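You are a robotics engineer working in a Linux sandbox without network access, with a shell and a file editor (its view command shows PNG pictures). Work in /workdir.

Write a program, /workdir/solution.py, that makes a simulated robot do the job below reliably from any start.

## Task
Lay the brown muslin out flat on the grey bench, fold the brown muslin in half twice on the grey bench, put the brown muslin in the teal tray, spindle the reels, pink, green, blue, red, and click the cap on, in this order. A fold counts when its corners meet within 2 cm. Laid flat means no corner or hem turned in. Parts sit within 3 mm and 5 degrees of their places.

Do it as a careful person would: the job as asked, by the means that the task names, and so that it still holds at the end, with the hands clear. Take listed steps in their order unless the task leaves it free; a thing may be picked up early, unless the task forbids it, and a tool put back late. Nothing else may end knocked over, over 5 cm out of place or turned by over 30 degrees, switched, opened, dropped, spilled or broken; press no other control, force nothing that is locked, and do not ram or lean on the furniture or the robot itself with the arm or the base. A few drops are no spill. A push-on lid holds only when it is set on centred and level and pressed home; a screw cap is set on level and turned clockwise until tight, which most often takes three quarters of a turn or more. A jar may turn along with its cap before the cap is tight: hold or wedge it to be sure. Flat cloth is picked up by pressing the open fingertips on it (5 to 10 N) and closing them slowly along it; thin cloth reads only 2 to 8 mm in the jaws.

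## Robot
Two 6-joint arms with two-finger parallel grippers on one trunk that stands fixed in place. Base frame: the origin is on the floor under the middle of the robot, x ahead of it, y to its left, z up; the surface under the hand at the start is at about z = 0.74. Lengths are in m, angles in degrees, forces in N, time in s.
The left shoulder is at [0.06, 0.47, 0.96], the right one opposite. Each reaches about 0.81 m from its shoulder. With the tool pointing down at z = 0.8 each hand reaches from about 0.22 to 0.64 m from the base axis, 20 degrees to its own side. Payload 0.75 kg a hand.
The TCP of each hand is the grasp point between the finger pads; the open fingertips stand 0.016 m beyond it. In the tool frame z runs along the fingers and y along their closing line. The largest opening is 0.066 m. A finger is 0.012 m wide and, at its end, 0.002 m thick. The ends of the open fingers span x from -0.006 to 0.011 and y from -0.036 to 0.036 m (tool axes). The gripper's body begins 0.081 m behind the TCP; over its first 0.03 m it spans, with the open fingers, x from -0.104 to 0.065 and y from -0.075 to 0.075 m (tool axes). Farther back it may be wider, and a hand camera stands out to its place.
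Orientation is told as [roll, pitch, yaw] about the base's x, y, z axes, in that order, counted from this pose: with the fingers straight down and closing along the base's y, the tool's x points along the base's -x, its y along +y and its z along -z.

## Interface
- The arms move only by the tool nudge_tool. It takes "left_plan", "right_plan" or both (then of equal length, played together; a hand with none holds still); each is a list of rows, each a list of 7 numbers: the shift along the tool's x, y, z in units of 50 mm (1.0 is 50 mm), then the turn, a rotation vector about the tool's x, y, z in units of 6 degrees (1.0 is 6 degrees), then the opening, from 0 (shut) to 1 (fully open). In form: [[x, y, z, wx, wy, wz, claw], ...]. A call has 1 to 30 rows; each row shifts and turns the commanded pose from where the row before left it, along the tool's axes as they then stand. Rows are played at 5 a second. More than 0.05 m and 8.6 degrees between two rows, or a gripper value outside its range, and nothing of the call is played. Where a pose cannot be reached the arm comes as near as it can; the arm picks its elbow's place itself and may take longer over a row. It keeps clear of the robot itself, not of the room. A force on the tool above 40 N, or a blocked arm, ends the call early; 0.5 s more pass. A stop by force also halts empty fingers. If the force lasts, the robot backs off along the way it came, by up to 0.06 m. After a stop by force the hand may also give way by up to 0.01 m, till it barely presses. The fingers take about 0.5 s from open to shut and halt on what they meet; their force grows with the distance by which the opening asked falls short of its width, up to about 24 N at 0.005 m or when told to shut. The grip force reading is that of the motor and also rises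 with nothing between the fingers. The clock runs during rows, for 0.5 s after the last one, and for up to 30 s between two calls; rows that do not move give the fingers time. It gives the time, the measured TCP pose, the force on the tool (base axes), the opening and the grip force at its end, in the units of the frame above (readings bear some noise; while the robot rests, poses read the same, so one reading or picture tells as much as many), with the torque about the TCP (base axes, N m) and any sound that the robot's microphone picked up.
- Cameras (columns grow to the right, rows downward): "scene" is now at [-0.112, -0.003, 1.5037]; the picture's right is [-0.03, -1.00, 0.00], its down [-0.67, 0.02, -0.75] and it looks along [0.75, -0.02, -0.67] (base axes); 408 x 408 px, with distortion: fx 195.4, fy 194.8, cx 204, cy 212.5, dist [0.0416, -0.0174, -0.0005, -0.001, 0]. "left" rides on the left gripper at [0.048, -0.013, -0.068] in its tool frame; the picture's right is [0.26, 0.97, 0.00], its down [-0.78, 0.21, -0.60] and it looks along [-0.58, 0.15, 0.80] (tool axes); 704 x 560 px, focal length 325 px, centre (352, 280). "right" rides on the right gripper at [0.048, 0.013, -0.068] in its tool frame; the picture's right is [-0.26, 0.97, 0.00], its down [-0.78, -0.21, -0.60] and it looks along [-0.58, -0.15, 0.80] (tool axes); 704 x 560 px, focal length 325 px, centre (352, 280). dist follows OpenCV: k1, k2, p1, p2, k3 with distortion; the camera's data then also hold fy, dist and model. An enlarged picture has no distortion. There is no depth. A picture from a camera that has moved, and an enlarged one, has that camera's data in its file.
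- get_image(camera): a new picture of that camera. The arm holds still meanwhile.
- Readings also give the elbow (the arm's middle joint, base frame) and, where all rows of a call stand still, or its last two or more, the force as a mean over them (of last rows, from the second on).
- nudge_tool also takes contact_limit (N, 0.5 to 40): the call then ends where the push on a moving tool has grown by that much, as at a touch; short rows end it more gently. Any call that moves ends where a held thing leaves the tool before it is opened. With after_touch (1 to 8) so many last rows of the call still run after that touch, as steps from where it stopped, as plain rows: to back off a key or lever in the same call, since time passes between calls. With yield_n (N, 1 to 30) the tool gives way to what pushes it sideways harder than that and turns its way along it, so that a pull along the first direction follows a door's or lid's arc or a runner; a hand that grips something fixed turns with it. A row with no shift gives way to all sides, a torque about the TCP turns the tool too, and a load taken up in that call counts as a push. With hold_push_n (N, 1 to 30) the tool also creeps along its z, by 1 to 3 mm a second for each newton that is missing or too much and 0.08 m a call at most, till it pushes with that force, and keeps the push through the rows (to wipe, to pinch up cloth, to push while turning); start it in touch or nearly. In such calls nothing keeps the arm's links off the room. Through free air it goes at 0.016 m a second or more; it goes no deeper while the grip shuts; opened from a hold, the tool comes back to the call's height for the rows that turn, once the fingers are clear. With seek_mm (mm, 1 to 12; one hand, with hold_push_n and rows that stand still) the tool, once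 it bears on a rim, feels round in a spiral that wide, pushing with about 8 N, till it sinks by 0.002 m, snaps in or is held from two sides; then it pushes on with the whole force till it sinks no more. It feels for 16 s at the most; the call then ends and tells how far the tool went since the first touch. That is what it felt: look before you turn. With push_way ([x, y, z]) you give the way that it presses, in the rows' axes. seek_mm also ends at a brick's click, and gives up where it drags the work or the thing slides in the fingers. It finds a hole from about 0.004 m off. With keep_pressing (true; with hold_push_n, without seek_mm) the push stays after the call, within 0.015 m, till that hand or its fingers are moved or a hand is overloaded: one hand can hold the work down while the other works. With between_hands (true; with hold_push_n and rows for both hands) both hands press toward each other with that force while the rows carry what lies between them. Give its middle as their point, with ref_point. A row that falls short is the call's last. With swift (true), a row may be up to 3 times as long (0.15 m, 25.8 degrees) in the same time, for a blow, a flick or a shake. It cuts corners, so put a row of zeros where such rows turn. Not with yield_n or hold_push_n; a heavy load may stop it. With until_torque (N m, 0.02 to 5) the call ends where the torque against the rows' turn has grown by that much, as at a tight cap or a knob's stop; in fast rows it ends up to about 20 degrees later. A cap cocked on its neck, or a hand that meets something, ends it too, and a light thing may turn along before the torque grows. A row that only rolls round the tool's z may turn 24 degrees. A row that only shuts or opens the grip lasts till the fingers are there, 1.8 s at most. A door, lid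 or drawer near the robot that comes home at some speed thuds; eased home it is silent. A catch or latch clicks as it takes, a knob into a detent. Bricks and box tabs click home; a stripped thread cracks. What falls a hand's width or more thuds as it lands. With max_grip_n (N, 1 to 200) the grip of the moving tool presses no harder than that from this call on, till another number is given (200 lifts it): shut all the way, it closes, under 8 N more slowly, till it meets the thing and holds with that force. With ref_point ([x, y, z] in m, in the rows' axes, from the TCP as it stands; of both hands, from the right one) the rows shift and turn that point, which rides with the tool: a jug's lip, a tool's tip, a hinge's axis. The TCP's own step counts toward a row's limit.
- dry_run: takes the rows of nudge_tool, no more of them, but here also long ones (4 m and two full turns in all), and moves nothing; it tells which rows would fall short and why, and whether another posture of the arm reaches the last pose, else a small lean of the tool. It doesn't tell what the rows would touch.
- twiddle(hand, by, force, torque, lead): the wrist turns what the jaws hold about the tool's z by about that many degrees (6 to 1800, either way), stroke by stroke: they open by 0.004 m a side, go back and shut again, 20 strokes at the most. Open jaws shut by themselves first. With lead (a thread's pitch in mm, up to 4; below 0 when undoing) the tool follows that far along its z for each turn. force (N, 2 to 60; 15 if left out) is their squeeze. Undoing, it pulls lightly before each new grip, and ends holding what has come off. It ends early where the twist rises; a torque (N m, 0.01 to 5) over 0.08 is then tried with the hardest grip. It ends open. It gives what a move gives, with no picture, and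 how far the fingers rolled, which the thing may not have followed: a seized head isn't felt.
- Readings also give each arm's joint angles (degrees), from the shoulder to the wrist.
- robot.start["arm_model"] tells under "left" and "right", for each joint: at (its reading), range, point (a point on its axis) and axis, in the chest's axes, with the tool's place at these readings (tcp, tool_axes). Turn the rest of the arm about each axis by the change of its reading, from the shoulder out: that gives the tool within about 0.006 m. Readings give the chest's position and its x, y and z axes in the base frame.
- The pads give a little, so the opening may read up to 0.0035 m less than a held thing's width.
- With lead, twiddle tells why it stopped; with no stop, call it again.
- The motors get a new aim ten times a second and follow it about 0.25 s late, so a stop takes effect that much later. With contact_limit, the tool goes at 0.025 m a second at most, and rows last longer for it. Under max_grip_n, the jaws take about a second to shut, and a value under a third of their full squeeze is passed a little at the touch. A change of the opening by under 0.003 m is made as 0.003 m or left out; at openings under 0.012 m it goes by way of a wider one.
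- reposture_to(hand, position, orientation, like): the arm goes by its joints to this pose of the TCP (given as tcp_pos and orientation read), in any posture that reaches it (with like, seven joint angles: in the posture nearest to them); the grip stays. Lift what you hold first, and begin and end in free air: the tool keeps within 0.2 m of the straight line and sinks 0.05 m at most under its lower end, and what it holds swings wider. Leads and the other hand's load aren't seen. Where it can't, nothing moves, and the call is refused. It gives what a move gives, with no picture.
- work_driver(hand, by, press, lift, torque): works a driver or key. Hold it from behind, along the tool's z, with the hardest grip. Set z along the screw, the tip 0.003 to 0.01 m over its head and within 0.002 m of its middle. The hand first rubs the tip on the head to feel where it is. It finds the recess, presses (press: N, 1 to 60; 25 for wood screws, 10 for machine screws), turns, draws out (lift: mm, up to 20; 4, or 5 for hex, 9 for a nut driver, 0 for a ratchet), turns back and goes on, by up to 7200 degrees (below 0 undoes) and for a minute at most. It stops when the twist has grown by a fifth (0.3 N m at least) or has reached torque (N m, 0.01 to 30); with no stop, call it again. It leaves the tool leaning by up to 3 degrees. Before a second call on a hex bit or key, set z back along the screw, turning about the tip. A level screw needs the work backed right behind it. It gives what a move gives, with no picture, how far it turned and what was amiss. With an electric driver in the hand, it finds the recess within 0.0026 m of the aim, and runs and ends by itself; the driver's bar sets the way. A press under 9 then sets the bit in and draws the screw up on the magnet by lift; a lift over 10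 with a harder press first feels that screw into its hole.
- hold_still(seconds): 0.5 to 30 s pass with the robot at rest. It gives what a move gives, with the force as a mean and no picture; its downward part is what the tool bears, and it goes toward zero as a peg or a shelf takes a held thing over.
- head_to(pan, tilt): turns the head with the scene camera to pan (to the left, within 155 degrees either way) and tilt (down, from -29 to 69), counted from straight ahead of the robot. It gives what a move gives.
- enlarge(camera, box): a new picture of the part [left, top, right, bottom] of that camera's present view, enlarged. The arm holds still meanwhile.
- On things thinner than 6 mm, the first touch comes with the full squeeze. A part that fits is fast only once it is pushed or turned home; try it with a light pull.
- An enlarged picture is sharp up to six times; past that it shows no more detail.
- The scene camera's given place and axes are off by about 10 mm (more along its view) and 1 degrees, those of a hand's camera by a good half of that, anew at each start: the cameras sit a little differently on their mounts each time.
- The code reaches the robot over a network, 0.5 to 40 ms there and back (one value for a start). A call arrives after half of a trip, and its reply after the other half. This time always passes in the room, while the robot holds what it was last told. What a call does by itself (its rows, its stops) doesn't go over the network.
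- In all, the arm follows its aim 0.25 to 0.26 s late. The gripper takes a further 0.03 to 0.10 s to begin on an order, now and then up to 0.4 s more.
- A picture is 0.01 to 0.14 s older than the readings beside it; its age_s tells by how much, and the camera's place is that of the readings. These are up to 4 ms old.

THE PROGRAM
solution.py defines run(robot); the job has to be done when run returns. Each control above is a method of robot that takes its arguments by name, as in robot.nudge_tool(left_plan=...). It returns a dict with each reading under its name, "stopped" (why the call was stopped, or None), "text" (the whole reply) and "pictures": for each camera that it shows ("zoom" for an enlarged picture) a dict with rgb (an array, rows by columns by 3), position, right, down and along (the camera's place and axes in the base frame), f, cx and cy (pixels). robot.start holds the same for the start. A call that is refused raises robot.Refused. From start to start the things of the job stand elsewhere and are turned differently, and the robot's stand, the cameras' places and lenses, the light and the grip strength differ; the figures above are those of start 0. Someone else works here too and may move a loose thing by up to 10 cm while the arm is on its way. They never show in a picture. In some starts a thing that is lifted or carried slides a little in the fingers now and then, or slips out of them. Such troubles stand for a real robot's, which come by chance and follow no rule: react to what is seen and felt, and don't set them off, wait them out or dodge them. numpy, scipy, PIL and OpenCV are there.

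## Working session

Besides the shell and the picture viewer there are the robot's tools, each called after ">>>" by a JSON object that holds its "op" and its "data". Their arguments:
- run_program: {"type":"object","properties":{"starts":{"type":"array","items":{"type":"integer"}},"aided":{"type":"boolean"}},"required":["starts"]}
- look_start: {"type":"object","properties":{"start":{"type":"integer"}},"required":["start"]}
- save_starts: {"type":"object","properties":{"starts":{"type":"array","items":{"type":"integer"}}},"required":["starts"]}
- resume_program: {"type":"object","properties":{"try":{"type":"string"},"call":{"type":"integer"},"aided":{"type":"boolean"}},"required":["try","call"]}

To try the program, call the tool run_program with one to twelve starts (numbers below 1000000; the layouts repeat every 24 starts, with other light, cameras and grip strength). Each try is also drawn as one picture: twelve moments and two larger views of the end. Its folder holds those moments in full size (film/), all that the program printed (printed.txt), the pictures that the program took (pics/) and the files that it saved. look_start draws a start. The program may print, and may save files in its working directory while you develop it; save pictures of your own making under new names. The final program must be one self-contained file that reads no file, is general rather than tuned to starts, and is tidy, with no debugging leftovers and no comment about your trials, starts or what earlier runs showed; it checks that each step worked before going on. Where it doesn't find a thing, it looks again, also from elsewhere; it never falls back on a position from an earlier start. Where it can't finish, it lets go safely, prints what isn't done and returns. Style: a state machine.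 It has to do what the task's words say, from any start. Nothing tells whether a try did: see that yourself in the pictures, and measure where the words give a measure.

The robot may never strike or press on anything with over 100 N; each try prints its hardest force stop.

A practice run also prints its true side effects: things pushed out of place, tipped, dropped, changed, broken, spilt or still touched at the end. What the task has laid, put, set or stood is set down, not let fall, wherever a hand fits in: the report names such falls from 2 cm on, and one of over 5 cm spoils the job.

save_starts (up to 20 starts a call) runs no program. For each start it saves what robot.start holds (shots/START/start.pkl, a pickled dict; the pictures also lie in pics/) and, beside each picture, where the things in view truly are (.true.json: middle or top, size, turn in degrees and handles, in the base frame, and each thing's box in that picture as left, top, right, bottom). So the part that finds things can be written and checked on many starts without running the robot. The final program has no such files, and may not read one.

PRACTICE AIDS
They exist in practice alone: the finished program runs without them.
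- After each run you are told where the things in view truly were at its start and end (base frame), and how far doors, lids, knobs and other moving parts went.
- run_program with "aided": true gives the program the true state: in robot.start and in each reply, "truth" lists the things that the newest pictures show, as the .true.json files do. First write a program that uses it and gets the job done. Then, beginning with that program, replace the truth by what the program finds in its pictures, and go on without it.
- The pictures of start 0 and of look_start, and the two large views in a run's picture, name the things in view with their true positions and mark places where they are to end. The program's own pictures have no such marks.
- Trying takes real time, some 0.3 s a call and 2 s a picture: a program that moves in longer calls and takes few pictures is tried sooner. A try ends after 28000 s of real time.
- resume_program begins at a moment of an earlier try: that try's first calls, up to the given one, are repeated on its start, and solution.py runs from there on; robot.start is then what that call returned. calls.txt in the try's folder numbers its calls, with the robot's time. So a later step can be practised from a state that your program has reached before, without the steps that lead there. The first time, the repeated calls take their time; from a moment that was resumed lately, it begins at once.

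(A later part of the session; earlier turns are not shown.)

```bash
cd /workdir; cat src/c_vision.py src/d_calibration.py
```

```text
# ---------------------------------------------------------------- seeing

# Hue range (degrees), saturation range and least brightness, relative to the grey of the bench.
COLOURS = {"pink": (-28, -1, 0.17, 0.45, 0.55), "red": (-4, 14, 0.46, 0.85, 0.3), "green": (72, 125, 0.15, 0.6, 0.3),
           "blue": (204, 232, 0.19, 0.6, 0.3), "teal": (165, 203, 0.13, 0.75, 0.15), "brown": (19, 42, 0.27, 0.85, 0.1),
           "board": (-60, 24, 0.035, 0.17, 0.5)}


def sample(image, uv):
    """Bilinear values of the image at the pixels."""
    uv = np.asarray(uv, np.float32)
    flat = uv.reshape(len(uv), -1, 2)
    values = cv2.remap(image, flat[..., 0], flat[..., 1], cv2.INTER_LINEAR, borderMode=cv2.BORDER_REPLICATE)
    return values.reshape(uv.shape[:-1] + image.shape[2:])


def bench_grey(view):
    """The colour that the grey bench has in this picture."""
    grid = np.stack(np.meshgrid(np.arange(0.3, 0.9, 0.01), np.arange(-0.6, 0.5, 0.01)), -1).reshape(-1, 2)
    points = at_height(grid, BENCH_Z)
    colours = sample(view.rgb, view.project(points[view.sees(points)])[:, None])[:, 0].astype(float)
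    low, high = np.percentile(colours.min(1), [55, 90])
    return np.median(colours[(colours.min(1) >= low) & (colours.min(1) <= high)], 0)


def hsv_of(rgb, grey):
    return cv2.cvtColor(cv2.GaussianBlur(rgb.astype(np.float32), (0, 0), 0.7) / np.float32(grey), cv2.COLOR_RGB2HSV)


def colour_mask(hsv, name):
    low, high, pale, rich, dark = COLOURS[name]
    return (((hsv[..., 0] - low) % 360 <= high - low) & (hsv[..., 1] >= pale) & (hsv[..., 1] <= rich)
            & (hsv[..., 2] >= dark)).astype(np.uint8)


def disc(radius):
    return cv2.getStructuringElement(cv2.MORPH_ELLIPSE, (2 * radius + 1,) * 2)


def opened(mask, radius):
    return cv2.morphologyEx(mask, cv2.MORPH_OPEN, disc(radius))


def closed(mask, radius):
    return cv2.morphologyEx(mask, cv2.MORPH_CLOSE, disc(radius))


def blobs(mask, least=1):
    """The connected parts of a mask as (mask, area, centre), largest first."""
    count, labels, stats, centres = cv2.connectedComponentsWithStats(mask)
    order = sorted(range(1, count), key=lambda k: -stats[k, cv2.CC_STAT_AREA])[:12]
    return [((labels == k).astype(np.uint8), stats[k, cv2.CC_STAT_AREA], centres[k])
            for k in order if stats[k, cv2.CC_STAT_AREA] >= least]


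def outline(mask):
    return max(cv2.findContours(mask, cv2.RETR_EXTERNAL, cv2.CHAIN_APPROX_NONE)[0], key=len)[:, 0]


def filled(mask, contour):
    return cv2.fillPoly(np.zeros_like(mask), [np.round(contour).astype(np.int32)], 1)


def find_edges(view, points, tangents, reach, hidden=None, image=None, falling=None):
    """Look across the projected model edges for the nearest strong step in colour.

    Where falling is set, only a step down toward the tangent's right (seen from above) counts.
    Gives the pixels found, the unit normals there, and which of the points found one."""
    image = np.log(view.rgb.astype(np.float32) + 15) if image is None else image[..., None]
    uv = view.project(points)
    along = unit(view.project(points + 0.001 * tangents) - uv)
    normal = perp(along)
    steps = np.arange(-reach - 1, reach + 1.01, 0.5)
    line = uv[:, None] + steps[None, :, None] * normal[:, None]
    profile = sum(sample(image, line + k * along[:, None]) for k in range(-2, 3)) / 5
    profile = (profile[:, :-2] + 2 * profile[:, 1:-1] + profile[:, 2:]) / 4
    change = profile[:, 2:] - profile[:, :-2]
    strength = np.linalg.norm(change, axis=-1)
    steps = steps[2:-2]
    peaks = np.zeros_like(strength, bool)
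    peaks[:, 1:-1] = (strength[:, 1:-1] >= strength[:, :-2]) & (strength[:, 1:-1] > strength[:, 2:])
    if falling is not None:
        peaks &= (change.sum(-1) < 0) | ~falling[:, None]
    best = np.clip(np.argmax(peaks * np.sqrt(strength) * np.exp(-0.7 * (steps / reach) ** 2), 1), 1, len(steps) - 2)
    before, peak, after = (strength[np.arange(len(uv)), best + k] for k in (-1, 0, 1))
    shift = steps[best] + 0.5 * np.clip((before - after) / np.minimum(2 * (before - 2 * peak + after), -1e-9), -1, 1)
    pixels = uv + shift[:, None] * normal
    found = view.sees(points, 4) & (peak > 0.035) & peaks.any(1)
    if hidden is not None:
        found &= sample(hidden, pixels[:, None] + [[-3], [0], [3]] * normal[:, None]).max(1) == 0
    return pixels, normal, found


def faces(view, points, tangents):
    """Whether the camera stands on the outer side of these edges, which run anticlockwise."""
    return np.sum((points - view.place)[:, :2] * perp(tangents[:, :2]), 1) > 0


def tealness(view):
    levels = np.log(view.rgb.astype(np.float32) + 15)
    return 2 * (levels[..., 1] + levels[..., 2]) - 4 * levels[..., 0]


def polygon_edges(corners, z, count, inset=0.012):
    """Points along the sides of a level polygon, and the sides' directions there."""
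    points, tangents = [], []
    for a, b in zip(corners, np.roll(corners, -1, 0)):
        way = unit(b - a)
        points.append(np.linspace(a + inset * way, b - inset * way, count))
        tangents.append(np.tile(way, (count, 1)))
    return at_height(np.concatenate(points), z), at_height(np.concatenate(tangents), 0.0)


def circle_edges(centre, normal, radius, count):
    angles = np.linspace(0, 2 * np.pi, count, endpoint=False)
    spokes = at_height(np.stack([np.cos(angles), np.sin(angles)], -1), 0.0) @ turn_onto(UP, normal).T
    return centre + radius * spokes, np.cross(normal, spokes)


class Chart:
    """A level grid laid over a part of the bench: columns run along x, rows along y."""

    def __init__(self, low, high, cell):
        self.low, self.cell = np.asarray(low, float), cell
        self.shape = tuple(np.ceil((np.asarray(high) - self.low) / cell).astype(int)[::-1] + 1)

    def to_bench(self, cells):
        return self.low + np.asarray(cells, float) * self.cell

    def to_cells(self, xy):
        return (np.asarray(xy, float)[..., :2] - self.low) / self.cell

    def points(self, z):
        return at_height(self.to_bench(np.stack(np.meshgrid(*map(np.arange, self.shape[::-1])), -1)), z)

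    def draw(self, view, image, z):
        """The image of that view as seen from straight above, true at the height z."""
        points = self.points(z)
        top = sample(image, view.project(points))
        top[~view.sees(points, 0)] = 0
        return top


def best_rectangle(chart, score, size, yaws, allowed=True):
    """Middle and yaw of the rectangle of that size that gathers the most score inside and the least around it."""
    best, half = (-np.inf, None), int(np.ceil((norm(size) / 2 + 0.03) / chart.cell))
    for yaw in yaws:
        inside, around = (cv2.fillPoly(np.zeros((2 * half + 1,) * 2, np.float32), [np.round(
            rectangle((half, half), (size + grow) / chart.cell, yaw)).astype(np.int32)], 1) for grow in (0, 0.03))
        fit = np.where(allowed, cv2.filter2D(np.float32(score), -1, 2 * inside - around, borderType=0), -np.inf)
        if fit.max() > best[0]:
            best = fit.max(), np.r_[chart.to_bench(np.unravel_index(fit.argmax(), fit.shape)[::-1]), yaw]
    return best[1]


def guess_tray(view):
    """Middle and yaw of the tray, roughly."""
    chart = Chart((0.15, -0.2), (0.9, 0.8), 0.004)
    hsv = chart.draw(view, hsv_of(view.rgb, bench_grey(view)), BENCH_Z + TRAY_HEIGHT)
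    teal = colour_mask(hsv, "teal")
    if teal.sum() * chart.cell ** 2 < 0.15 * TRAY_SIZE ** 2:
        raise Trouble("the tray is not in sight")
    grey = (hsv[..., 2] > 0.6) & (hsv[..., 1] < 0.1)
    return best_rectangle(chart, teal - 1.0 * grey, np.full(2, TRAY_SIZE), np.arange(-45, 45, 2.0))


def tray_edges(tray):
    return polygon_edges(rectangle(tray[:2], np.full(2, TRAY_SIZE), tray[2]), BENCH_Z + TRAY_HEIGHT, 10, 0.025)


def find_reel_hole(view, hsv, name, near=None, within=None):
    """The pixel of the hole in the top of the reel of that colour, or None."""
    for mask, area, centre in blobs(closed(opened(colour_mask(hsv, name), 1), 1), 30):
        spot = view.on_level(centre, BOARD_Z + REEL_HEIGHT) if near is None else near
        if view.ray(centre)[2] > -0.1 and near is None:
            continue
        radius = REEL_RADIUS[name] * view.focal[0] / view.depth(spot)
        if not 0.3 < area / (np.pi * radius ** 2) < 2.6 or (near is None and not on_bench(spot)):
            continue
        if near is not None and norm(view.project(near) - centre) > within * radius / REEL_RADIUS[name]:
            continue
        body = cv2.erode(filled(mask, outline(mask)), disc(1))
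        face = np.percentile(hsv[..., 2][mask > 0], 70)
        for hole, size, middle in blobs(body & (hsv[..., 2] < 0.55 * face), 3):
            ring = (cv2.dilate(hole, disc(max(3, int(radius / 5)))) > 0) & (cv2.dilate(hole, disc(2)) == 0)
            if 0.005 < size / (np.pi * radius ** 2) < 0.1 and np.mean(hsv[..., 2][ring] > 0.75 * face) > 0.9:
                rows, columns = np.nonzero(cv2.dilate(hole, disc(2)))
                weight = np.clip(0.85 - hsv[rows, columns, 2] / face, 0, 0.35)
                return np.array([columns @ weight, rows @ weight]) / weight.sum()
    return None


def guess_reels(view):
    """Where the reels lie, roughly, by their colours."""
    hsv, places = hsv_of(view.rgb, bench_grey(view)), {}
    for name, radius in REEL_RADIUS.items():
        for _, area, centre in blobs(closed(opened(colour_mask(hsv, name), 1), 1), 12):
            spot = view.on_level(centre, BOARD_Z + REEL_HEIGHT / 2)
            if on_bench(spot) and 0.3 < area / (np.pi * (radius * view.focal[0] / view.depth(spot)) ** 2) < 2.6:
                places.setdefault(name, spot)
    return places


def on_bench(point):
    """Whether a point lies on the part of the bench where the things of the job can be."""
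    return 0.18 < point[0] < 0.85 and -0.65 < point[1] < 0.65


def guess_spindle(view, board):
    """Where the spindle stands, roughly: its foot is the dark disc on the board."""
    chart = Chart(board[:2] - 0.22, board[:2] + 0.22, 0.002)
    hsv = chart.draw(view, hsv_of(view.rgb, bench_grey(view)), BOARD_Z + 0.008)
    on_board = filled(np.zeros(chart.shape, np.uint8), chart.to_cells(rectangle(board[:2], BOARD_SIZE, board[2])))
    dark = ((hsv[..., 2] < 0.5) & (hsv[..., 1] < 0.25)).astype(np.float32) * on_board
    foot = disc(round(SPINDLE_FOOT_RADIUS / chart.cell)).astype(np.float32)
    fit = cv2.filter2D(dark, -1, foot / foot.sum(), borderType=0)
    if fit.max() < 0.3:
        raise Trouble("the spindle is not in sight")
    return chart.to_bench(np.unravel_index(fit.argmax(), fit.shape)[::-1])


def fit_line(points):
    """A point on the line through the points, and its direction from the first toward the last."""
    way = np.linalg.svd(points - points.mean(0), full_matrices=False)[2][0]
    return points.mean(0), way * np.sign(way @ (points[-1] - points[0]))


def meeting_point(first, second):
    (a, u), (b, v) = first, second
    return a + u * ((b - a) @ perp(v)) / (u @ perp(v) + 1e-9)


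Tip = namedtuple("Tip", "index point inward angle crooked blunt corner")


class Sheet:
    """The outline of the muslin on the bench, as one picture shows it."""

    STEP = 0.002

    def __init__(self, view, chart, near, least):
        self.view, self.chart = view, chart
        hsv = chart.draw(view, hsv_of(view.rgb, view.grey), BENCH_Z + 0.002)
        parts = blobs(closed(opened(colour_mask(hsv, "brown"), 1), 2), least / chart.cell ** 2)
        parts = [part for part in parts if np.median(hsv[..., 1][part[0] > 0]) < 0.64]
        if not parts:
            raise Trouble("the muslin is not in sight")
        mask = min(parts, key=lambda part: norm(chart.to_bench(part[2]) - near[:2]) / np.sqrt(part[1]))[0]
        self.mask = filled(mask, outline(mask))
        self.share = self.mask.sum() * (chart.cell / CLOTH_SIDE) ** 2
        self.middle = chart.to_bench(np.argwhere(self.mask).mean(0)[::-1])
        self.depth = cv2.distanceTransform(np.pad(self.mask, 1), cv2.DIST_L2, 5) * chart.cell
        edge = chart.to_bench(outline(self.mask)[::-1])
        edge = sum(np.roll(edge, k, 0) for k in (-1, 0, 1)) / 3
        run = np.r_[0, np.cumsum(np.linalg.norm(np.diff(edge, axis=0), axis=1))]
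        self.edge = np.stack([np.interp(np.arange(0, run[-1], self.STEP), run, edge[:, k]) for k in (0, 1)], -1)

    def inside(self, points):
        """How far inside the outline the points lie; 0 outside."""
        return sample(self.depth, self.chart.to_cells(points).reshape(len(points), -1, 2) + 1).reshape(points.shape[:-1])

    def arc(self, first, last):
        """The outline between two of its points, anticlockwise."""
        return self.edge[np.arange(first, first + (last - first) % len(self.edge) + 1) % len(self.edge)]

    def tip_at(self, index, span=0.05):
        """The shape of the outline round one of its points; blunt is how far it falls short of a sharp corner."""
        count = round(span / self.STEP)
        sides = self.arc(index + count // 5, index + count), self.arc(index - count, index - count // 5)[::-1]
        lines = [fit_line(side) for side in sides]
        corner = meeting_point(*lines)
        crooked = max(np.abs((side - point) @ perp(way)).max() for side, (point, way) in zip(sides, lines))
        inward = unit(perp(lines[0][1] - lines[1][1]))
        return Tip(index, self.edge[index], inward, (heading(lines[1][1]) - heading(lines[0][1])) % 360, crooked,
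                   np.linalg.norm(self.edge - corner, axis=1).min(), corner)

    def tip_toward(self, degrees):
        return self.tip_at(int(np.argmax(self.edge @ toward(degrees))))

    def tips(self, span=0.04):
        """The places where the outline juts out."""
        count = round(span / self.STEP)
        ahead, behind = (unit(np.roll(self.edge, k, 0) - self.edge) for k in (-count, count))
        angles = np.degrees(np.arctan2(np.sum(perp(ahead) * behind, 1), np.sum(ahead * behind, 1))) % 360
        sharpest = np.min([np.roll(angles, k) for k in range(-count // 2, count // 2 + 1)], 0)
        return [self.tip_at(i, 1.25 * span) for i in np.nonzero((angles < 145) & (angles <= sharpest))[0]]

    def corners(self):
        """The near right, far right, far left and near left corner of a roughly rectangular outline."""
        yaw = wrap(cv2.minAreaRect(np.float32(self.edge))[2], 90)
        return [self.tip_toward(yaw + way) for way in (-135, -45, 45, 135)]

    def pinch_spot(self, target, yaw, opening, margin=0.005):
        """The spot nearest to the target where both open fingertips stand on the cloth, or None."""
        spots = target + np.stack(np.meshgrid(*[np.arange(-0.08, 0.08, 0.002)] * 2), -1).reshape(-1, 2)
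        pads = [a * FINGERTIP_HALF_WIDTH * toward(yaw) + b * (opening / 2 + 0.001) * perp(toward(yaw))
                for a in (1, -1) for b in (1, 0, -1)]
        spots = spots[np.min([self.inside(spots + pad) for pad in pads], 0) >= margin]
        return spots[np.argmin(np.linalg.norm(spots - target, axis=1))] if len(spots) else None

    def straddle_spot(self, tip, yaw, opening, bite):
< truncated lines 304-314 >
...03
        if spare < 0:
            return None
        middle = (band[0] + band[-1]) / 2
        return tip.point + along[row] * inward + np.clip(taken.mean(), middle - spare / 2, middle + spare / 2) * perp(inward)


def corner_doubt(tip):
    """Near 0 for a tip that looks like a square corner lying flat."""
    return min(abs(tip.angle - 90) / 25, 2.0) + min(tip.crooked / 0.004, 1.5) + min(tip.blunt / 0.008, 1.5)


def is_square(tip):
    return abs(tip.angle - 90) < 17 and tip.crooked < 0.004 and tip.blunt < 0.008


# ---------------------------------------------------------------- finding the true poses of arms and cameras

# Where each hand looks from: the thing, the fingertips' place from it, the yaw and the lean.
SURVEY_VIEWS = {
    "right": (("reels", -0.04, -0.04, 0.2, 10, 0), ("reels", 0.03, -0.08, 0.2, 55, 5), ("reels", 0.1, -0.02, 0.2, 100, 0),
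              ("reels", -0.03, 0.02, 0.16, -10, 0), ("reels", -0.07, 0.13, 0.2, -50, 5), ("reels", 0.06, 0.16, 0.17, -70, 5),
              ("reels", 0.0, 0.25, 0.2, -75, 15), ("tray", -0.08, -0.22, 0.2, 60, 15), ("reels", -0.05, 0.08, 0.27, 0, 20)),
    "left": (("tray", -0.1, 0.15, 0.2, -45, 5), ("tray", 0.04, 0.19, 0.18, -100, 5), ("tray", -0.12, 0.0, 0.2, 5, 0),
             ("tray", -0.1, -0.15, 0.17, 45, 10), ("tray", 0.03, -0.2, 0.17, 75, 0), ("reels", 0.04, 0.24, 0.17, -100, 0),
             ("reels", -0.08, 0.17, 0.15, -55, 5), ("reels", -0.1, 0.13, 0.18, -10, 0), ("tray", -0.06, 0.03, 0.28, -30, 25))}


def finger_edges(opening, count):
    """Points on the outline of both fingers in the tool frame, and the outline's directions there."""
    points, tangents = [], []
    for side in (1, -1):
        for (a, b), (first, last) in zip(FINGER_EDGES, ((0.12, 0.7), (0.3, 0.7), (0.15, 1.0))):
            line = a + np.linspace(first, last, count)[:, None] * (b - a) + [0, opening / 2, 0]
            points.append(line * [1, side, 1])
            tangents.append(np.tile(unit(b - a) * [1, side, 1], (count, 1)))
    return np.concatenate(points), np.concatenate(tangents)


class Survey:
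    """Fits the errors of both arms and all cameras to pictures of the reels, the board and the bench's edges."""

    def __init__(self, rig):
        self.rig = rig
        self.shots = []
        self.fingers = {}
        self.holes = {}
        self.board = None       # x, y, yaw
        self.tray = None        # x, y, yaw
        self.bench = None       # front and right edge as distances from the origin, and yaw

    def take_pictures(self):
        """The scene camera finds the reels and the tray; then each hand looks at them from all sides."""
        rig = self.rig
        self.add("scene", rig.scene_view(at_height([[0.25, -0.55], [0.25, 0.55], [0.9, 0.0]], BENCH_Z)))
        reels = guess_reels(self.shots[0]["view"])
        if len(reels) < 3:
            raise Trouble("the reels are not in sight")
        middle = {"reels": np.mean(list(reels.values()), 0) + UP * REEL_HEIGHT / 2,
                  "tray": at_height(guess_tray(self.shots[0]["view"]), BENCH_Z + TRAY_HEIGHT)}
        self.add("scene", rig.scene_view(middle["reels"] + [0.04, 0.0, 0.0], 0.2))
        self.add("scene", rig.scene_view(middle["tray"], 0.2))
        for hand, views in SURVEY_VIEWS.items():
            for thing, dx, dy, dz, yaw, lean in views:
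                tip = middle[thing] + [dx, dy, dz - FINGERTIP[2]]
                axes = rig.arms[hand].leaned_to_reach(tip, pointing(yaw, lean))
                if axes is not None:
                    rig.move({hand: tip_pose(tip, axes)})
                    self.add(hand, rig.look(hand))
            rig.move({hand: PARKED[hand]})

    def add(self, camera, view):
        shot = {"camera": camera, "view": view, "hidden": None, "holes": {}}
        if camera != "scene":
            shot["pose"] = read_pose(self.rig.reading, camera)
            shot["joints"] = self.rig.arms[camera].joints(*shot["pose"])[:2]
        hsv = hsv_of(view.rgb, bench_grey(view))
        for name in REEL_RADIUS:
            pixel = find_reel_hole(view, hsv, name, self.holes.get(name), 0.09)
            if pixel is not None:
                shot["holes"][name] = pixel
                self.holes.setdefault(name, view.on_level(pixel, BOARD_Z + REEL_HEIGHT))
        self.shots.append(shot)

    def measure_fingers(self, hand):
        """The fingers are what stays dark in all pictures of a hand; their outline shows how the camera sits."""
        arm, shots = self.rig.arms[hand], [s for s in self.shots if s["camera"] == hand]
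        rgb = np.max([s["view"].rgb for s in shots], 0)
        grey = rgb.mean(2)
        dark = opened((grey < 0.5 * np.percentile(grey, 75)).astype(np.uint8), 1)
        for shot in shots:
            shot["hidden"] = cv2.dilate(dark, disc(3))
        view = shots[0]["view"].moved(*arm.mount)
        view.rgb = rgb
        points, tangents = finger_edges(self.rig.opening(hand), 8)
        tips = []
        for side, (mask, _, _) in zip((-1, 1), sorted(blobs(dark)[:2], key=lambda blob: blob[2][0])):
            edge = outline(mask)
            tips.append(edge[np.argmin(edge @ [1.2 * side, 1.0])])
        corners = (FINGER_EDGES[1, 0] + [0, self.rig.opening(hand) / 2, 0]) * [[1, -1, 1], [1, 1, 1]]
        spread = arm.ERROR_SPREAD[11:]

        def mounted(x):
            return view.moved(*arm.camera_mount(np.r_[np.zeros(11), x]))

        x = least_squares(lambda x: np.r_[(mounted(x).project(corners) - tips).ravel(), x / spread],
                          np.zeros(6), x_scale=spread).x
        for reach in (8, 4, 2):
            pixels, normals, found = find_edges(mounted(x), points, tangents, reach)
            x = least_squares(lambda x: np.r_[np.sum((mounted(x).project(points) - pixels) * normals, 1)[found] / 0.4,
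                                              x / spread], x, x_scale=spread, loss="soft_l1").x
        arm.errors[11:] = x
        self.fingers[hand] = view, points[found], pixels[found], normals[found]

    def guess_board(self, view):
        chart = Chart((0.15, -0.75), (0.95, 0.85), 0.004)
        hsv = chart.draw(view, hsv_of(view.rgb, bench_grey(view)), BOARD_Z)
        score = (colour_mask(hsv, "board") & (hsv[..., 2] < 0.9)) - 1.5 * ((hsv[..., 2] > 0.88) & (hsv[..., 1] < 0.1))
        middle = np.mean([p[:2] for p in self.holes.values()], 0)
        near = np.linalg.norm(chart.points(0.0)[..., :2] - middle, axis=-1) < 0.2
        return best_rectangle(chart, score, BOARD_SIZE, np.arange(-90, 90, 3.0), near)

    @staticmethod
    def board_edges(board):
        return polygon_edges(rectangle(board[:2], BOARD_SIZE, board[2]), BOARD_Z, 16)

    @staticmethod
    def bench_edges(bench):
        ahead = toward(bench[2])
        front = bench[0] * ahead + np.linspace(-0.6, 0.6, 49)[:, None] * perp(ahead)
        right = bench[1] * perp(ahead) + np.linspace(0.33, 0.9, 16)[:, None] * ahead
        ways = np.r_[np.tile(perp(ahead), (len(front), 1)), np.tile(ahead, (len(right), 1))]
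        return at_height(np.r_[front, right], BENCH_Z), at_height(ways, 0.0)

    def guess_bench(self):
        """The bench ends where its grey ends in the hands' pictures."""
        chart = Chart((0.1, -0.95), (0.9, 0.6), 0.003)
        grey, seen = np.zeros(chart.shape), np.zeros(chart.shape)
        for shot in self.shots:
            if shot["camera"] != "scene":
                view = shot["view"]
                hsv = hsv_of(view.rgb, bench_grey(view))
                shows = chart.draw(view, 1 - shot["hidden"], BENCH_Z)
                grey += shows * chart.draw(view, ((hsv[..., 1] < 0.13) & (hsv[..., 2] > 0.6)).astype(np.uint8), BENCH_Z)
                seen += shows
        points = chart.points(0.0)[..., :2][seen > 0]
        vote = (grey / np.maximum(seen, 1) - 0.5)[seen > 0]

        def best_edge(way):
            order = np.argsort(-points @ way)
            total = np.where(points[order] @ way < self.board[:2] @ way - 0.08, np.cumsum(vote[order]), -np.inf)
            return total.max(), points[order[total.argmax()]] @ way

        yaw = max(np.arange(-20, 20.1, 0.5), key=lambda yaw: best_edge(toward(yaw))[0])
        front = best_edge(toward(yaw))[1]
        points, vote = (a[points @ toward(yaw) > front] for a in (points, vote))
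        self.bench = np.array([front, best_edge(perp(toward(yaw)))[1], yaw])

    def cameras(self, errors):
        """Places and axes of all shots' cameras, given the errors of the arms and of the scene camera."""
        places, axes = np.zeros((len(self.shots), 3)), np.zeros((len(self.shots), 3, 3))
        for camera, (index, place, pose, points, ways) in self.groups.items():
            if camera == "scene":
                places[index], axes[index] = place + errors[camera][:3], turn(errors[camera][3:]) @ pose
                continue
            arm = self.rig.arms[camera]
            offset, mount = arm.camera_mount(errors[camera])
            rotation, shift = arm.error_motion(points, ways, errors[camera])
            places[index] = (rotation @ (place + pose @ offset)[..., None])[..., 0] + shift
            axes[index] = rotation @ pose @ mount
        return places, axes

    def group_shots(self):
        self.groups = {}
        for camera in HANDS + ("scene",):
            index = [i for i, s in enumerate(self.shots) if s["camera"] == camera]
            shots = [self.shots[i] for i in index]
            if camera == "scene":
                self.groups[camera] = (index, np.array([s["view"].place for s in shots]),
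                                       np.array([s["view"].axes for s in shots]), None, None)
            else:
                self.groups[camera] = (index, *(np.array([s[key][k] for s in shots])
                                                for key in ("pose", "joints") for k in (0, 1)))

    def landmarks(self, holes, board, tray, bench):
        return np.concatenate([holes, self.board_edges(board)[0], tray_edges(tray)[0], self.bench_edges(bench)[0]])

    def sightings(self, shot, reaches):
        """Landmark numbers, pixels and measuring directions in one shot; edges are sought within their reaches."""
        names, view = list(self.holes), shot["view"]
        rows = [([names.index(name)], [uv], [1.5 * way])
                for (name, uv), way in itertools.product(shot["holes"].items(), np.eye(2))]
        first = len(names)
        for thing, (points, tangents) in (("board", self.board_edges(self.board)), ("tray", tray_edges(self.tray)),
                                          ("bench", self.bench_edges(self.bench))):
            if thing in reaches:
                outside = faces(view, points, tangents)
                uv, across, found = find_edges(
                    view, points, tangents, reaches[thing], shot["hidden"], tealness(view) if thing == "tray" else None,
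                    {"board": outside, "tray": ~outside, "bench": None}[thing])
                if thing == "tray":
                    found &= ~outside
                if thing == "bench" and shot["camera"] == "scene":
                    found &= np.abs(tangents[:, 0]) > 0.5
                rows.append((first + np.nonzero(found)[0], uv[found], across[found]))
            first += len(points)
        return [np.concatenate([row[k] for row in rows] or [np.zeros((0,) + (2,) * (k > 0))]) for k in range(3)]

    def adjust(self, scale, reaches):
        """One round of the fit, tolerant of misses beyond scale (pixels); tells each camera's share of close ones."""
        names, rig = list(self.holes), self.rig
        seen = [self.sightings(shot, reaches) for shot in self.shots]
        index = np.repeat(np.arange(len(seen)), [len(s[0]) for s in seen])
        mark, pixel, normal = (np.concatenate(part) for part in zip(*seen))
        focal, centre = (np.array([getattr(s["view"], key) for s in self.shots])[index] for key in ("focal", "centre"))
        parts = [rig.arms["left"].errors, rig.arms["right"].errors, rig.scene_error,
                 np.ravel([self.holes[n] for n in names]), self.board, self.tray, self.bench]
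        cuts = np.cumsum([len(p) for p in parts])[:-1]
        start = np.concatenate(parts)
        spread = np.r_[Arm.ERROR_SPREAD, Arm.ERROR_SPREAD, [0.012] * 3, np.radians([1.2] * 3),
                       [0.1, 0.1, 0.003] * len(names), [0.1, 0.1, 20] * 3]
        prior = np.where(np.arange(len(start)) < cuts[2], 0.0, start)
        prior[cuts[2] + 2:cuts[3]:3] = BOARD_Z + REEL_HEIGHT - 0.002

        def residuals(x):
            left, right, scene, holes, *outlines = np.split(x, cuts)
            errors = {"left": left, "right": right, "scene": scene}
            places, axes = self.cameras(errors)
            marks = self.landmarks(holes.reshape(-1, 3), *outlines)
            local = np.einsum("ni,nij->nj", marks[mark.astype(int)] - places[index], axes[index])
            misses = [np.sum((local[:, :2] / local[:, 2:] * focal + centre - pixel) * normal, 1) / scale]
            for hand, (view, points, uv, across) in self.fingers.items():
                mounted = view.moved(*rig.arms[hand].camera_mount(errors[hand]))
                misses.append(np.sum((mounted.project(points) - uv) * across, 1) / 0.5)
            misses = np.concatenate(misses)
            return np.r_[np.sign(misses) * np.sqrt(np.log1p(misses ** 2)), (x - prior) / spread]

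        fit = least_squares(residuals, start, x_scale=spread, max_nfev=12)
        left, right, rig.scene_error, holes, self.board, self.tray, self.bench = np.split(fit.x, cuts)
        rig.arms["left"].errors, rig.arms["right"].errors = left, right
        self.holes = dict(zip(names, holes.reshape(-1, 3)))
        for shot, place, axes in zip(self.shots, *self.cameras({"left": left, "right": right, "scene": rig.scene_error})):
            shot["view"] = shot["view"].moved(place, axes)
        close = np.abs(fit.fun[:len(index)]) < 1.2
        cameras = np.array([s["camera"] for s in self.shots])[index]
        return {camera: float(close[cameras == camera].sum() / max((cameras == camera).sum(), 100))
                for camera in self.groups}

    def solve(self):
        """Fit everything, from coarse to fine; tells for each camera what share of its measurements agree."""
        for hand in HANDS:
            self.measure_fingers(hand)
        self.group_shots()
        for camera, (index, *_) in self.groups.items():
            self.rig.grey[camera] = np.median([bench_grey(self.shots[i]["view"]) for i in index], 0)
        self.board, self.tray, self.bench = np.zeros((3, 3))
        self.adjust(6.0, {})
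        self.board, self.tray = self.guess_board(self.shots[0]["view"]), guess_tray(self.shots[0]["view"])
        self.adjust(4.0, {"tray": 45})
        self.adjust(1.5, {"tray": 20, "board": 10})
        self.adjust(0.8, {"tray": 8, "board": 5})
        self.guess_bench()
        self.adjust(0.6, {"tray": 4, "board": 3, "bench": 6})
        return self.adjust(0.4, {"tray": 3, "board": 2, "bench": 2})
```

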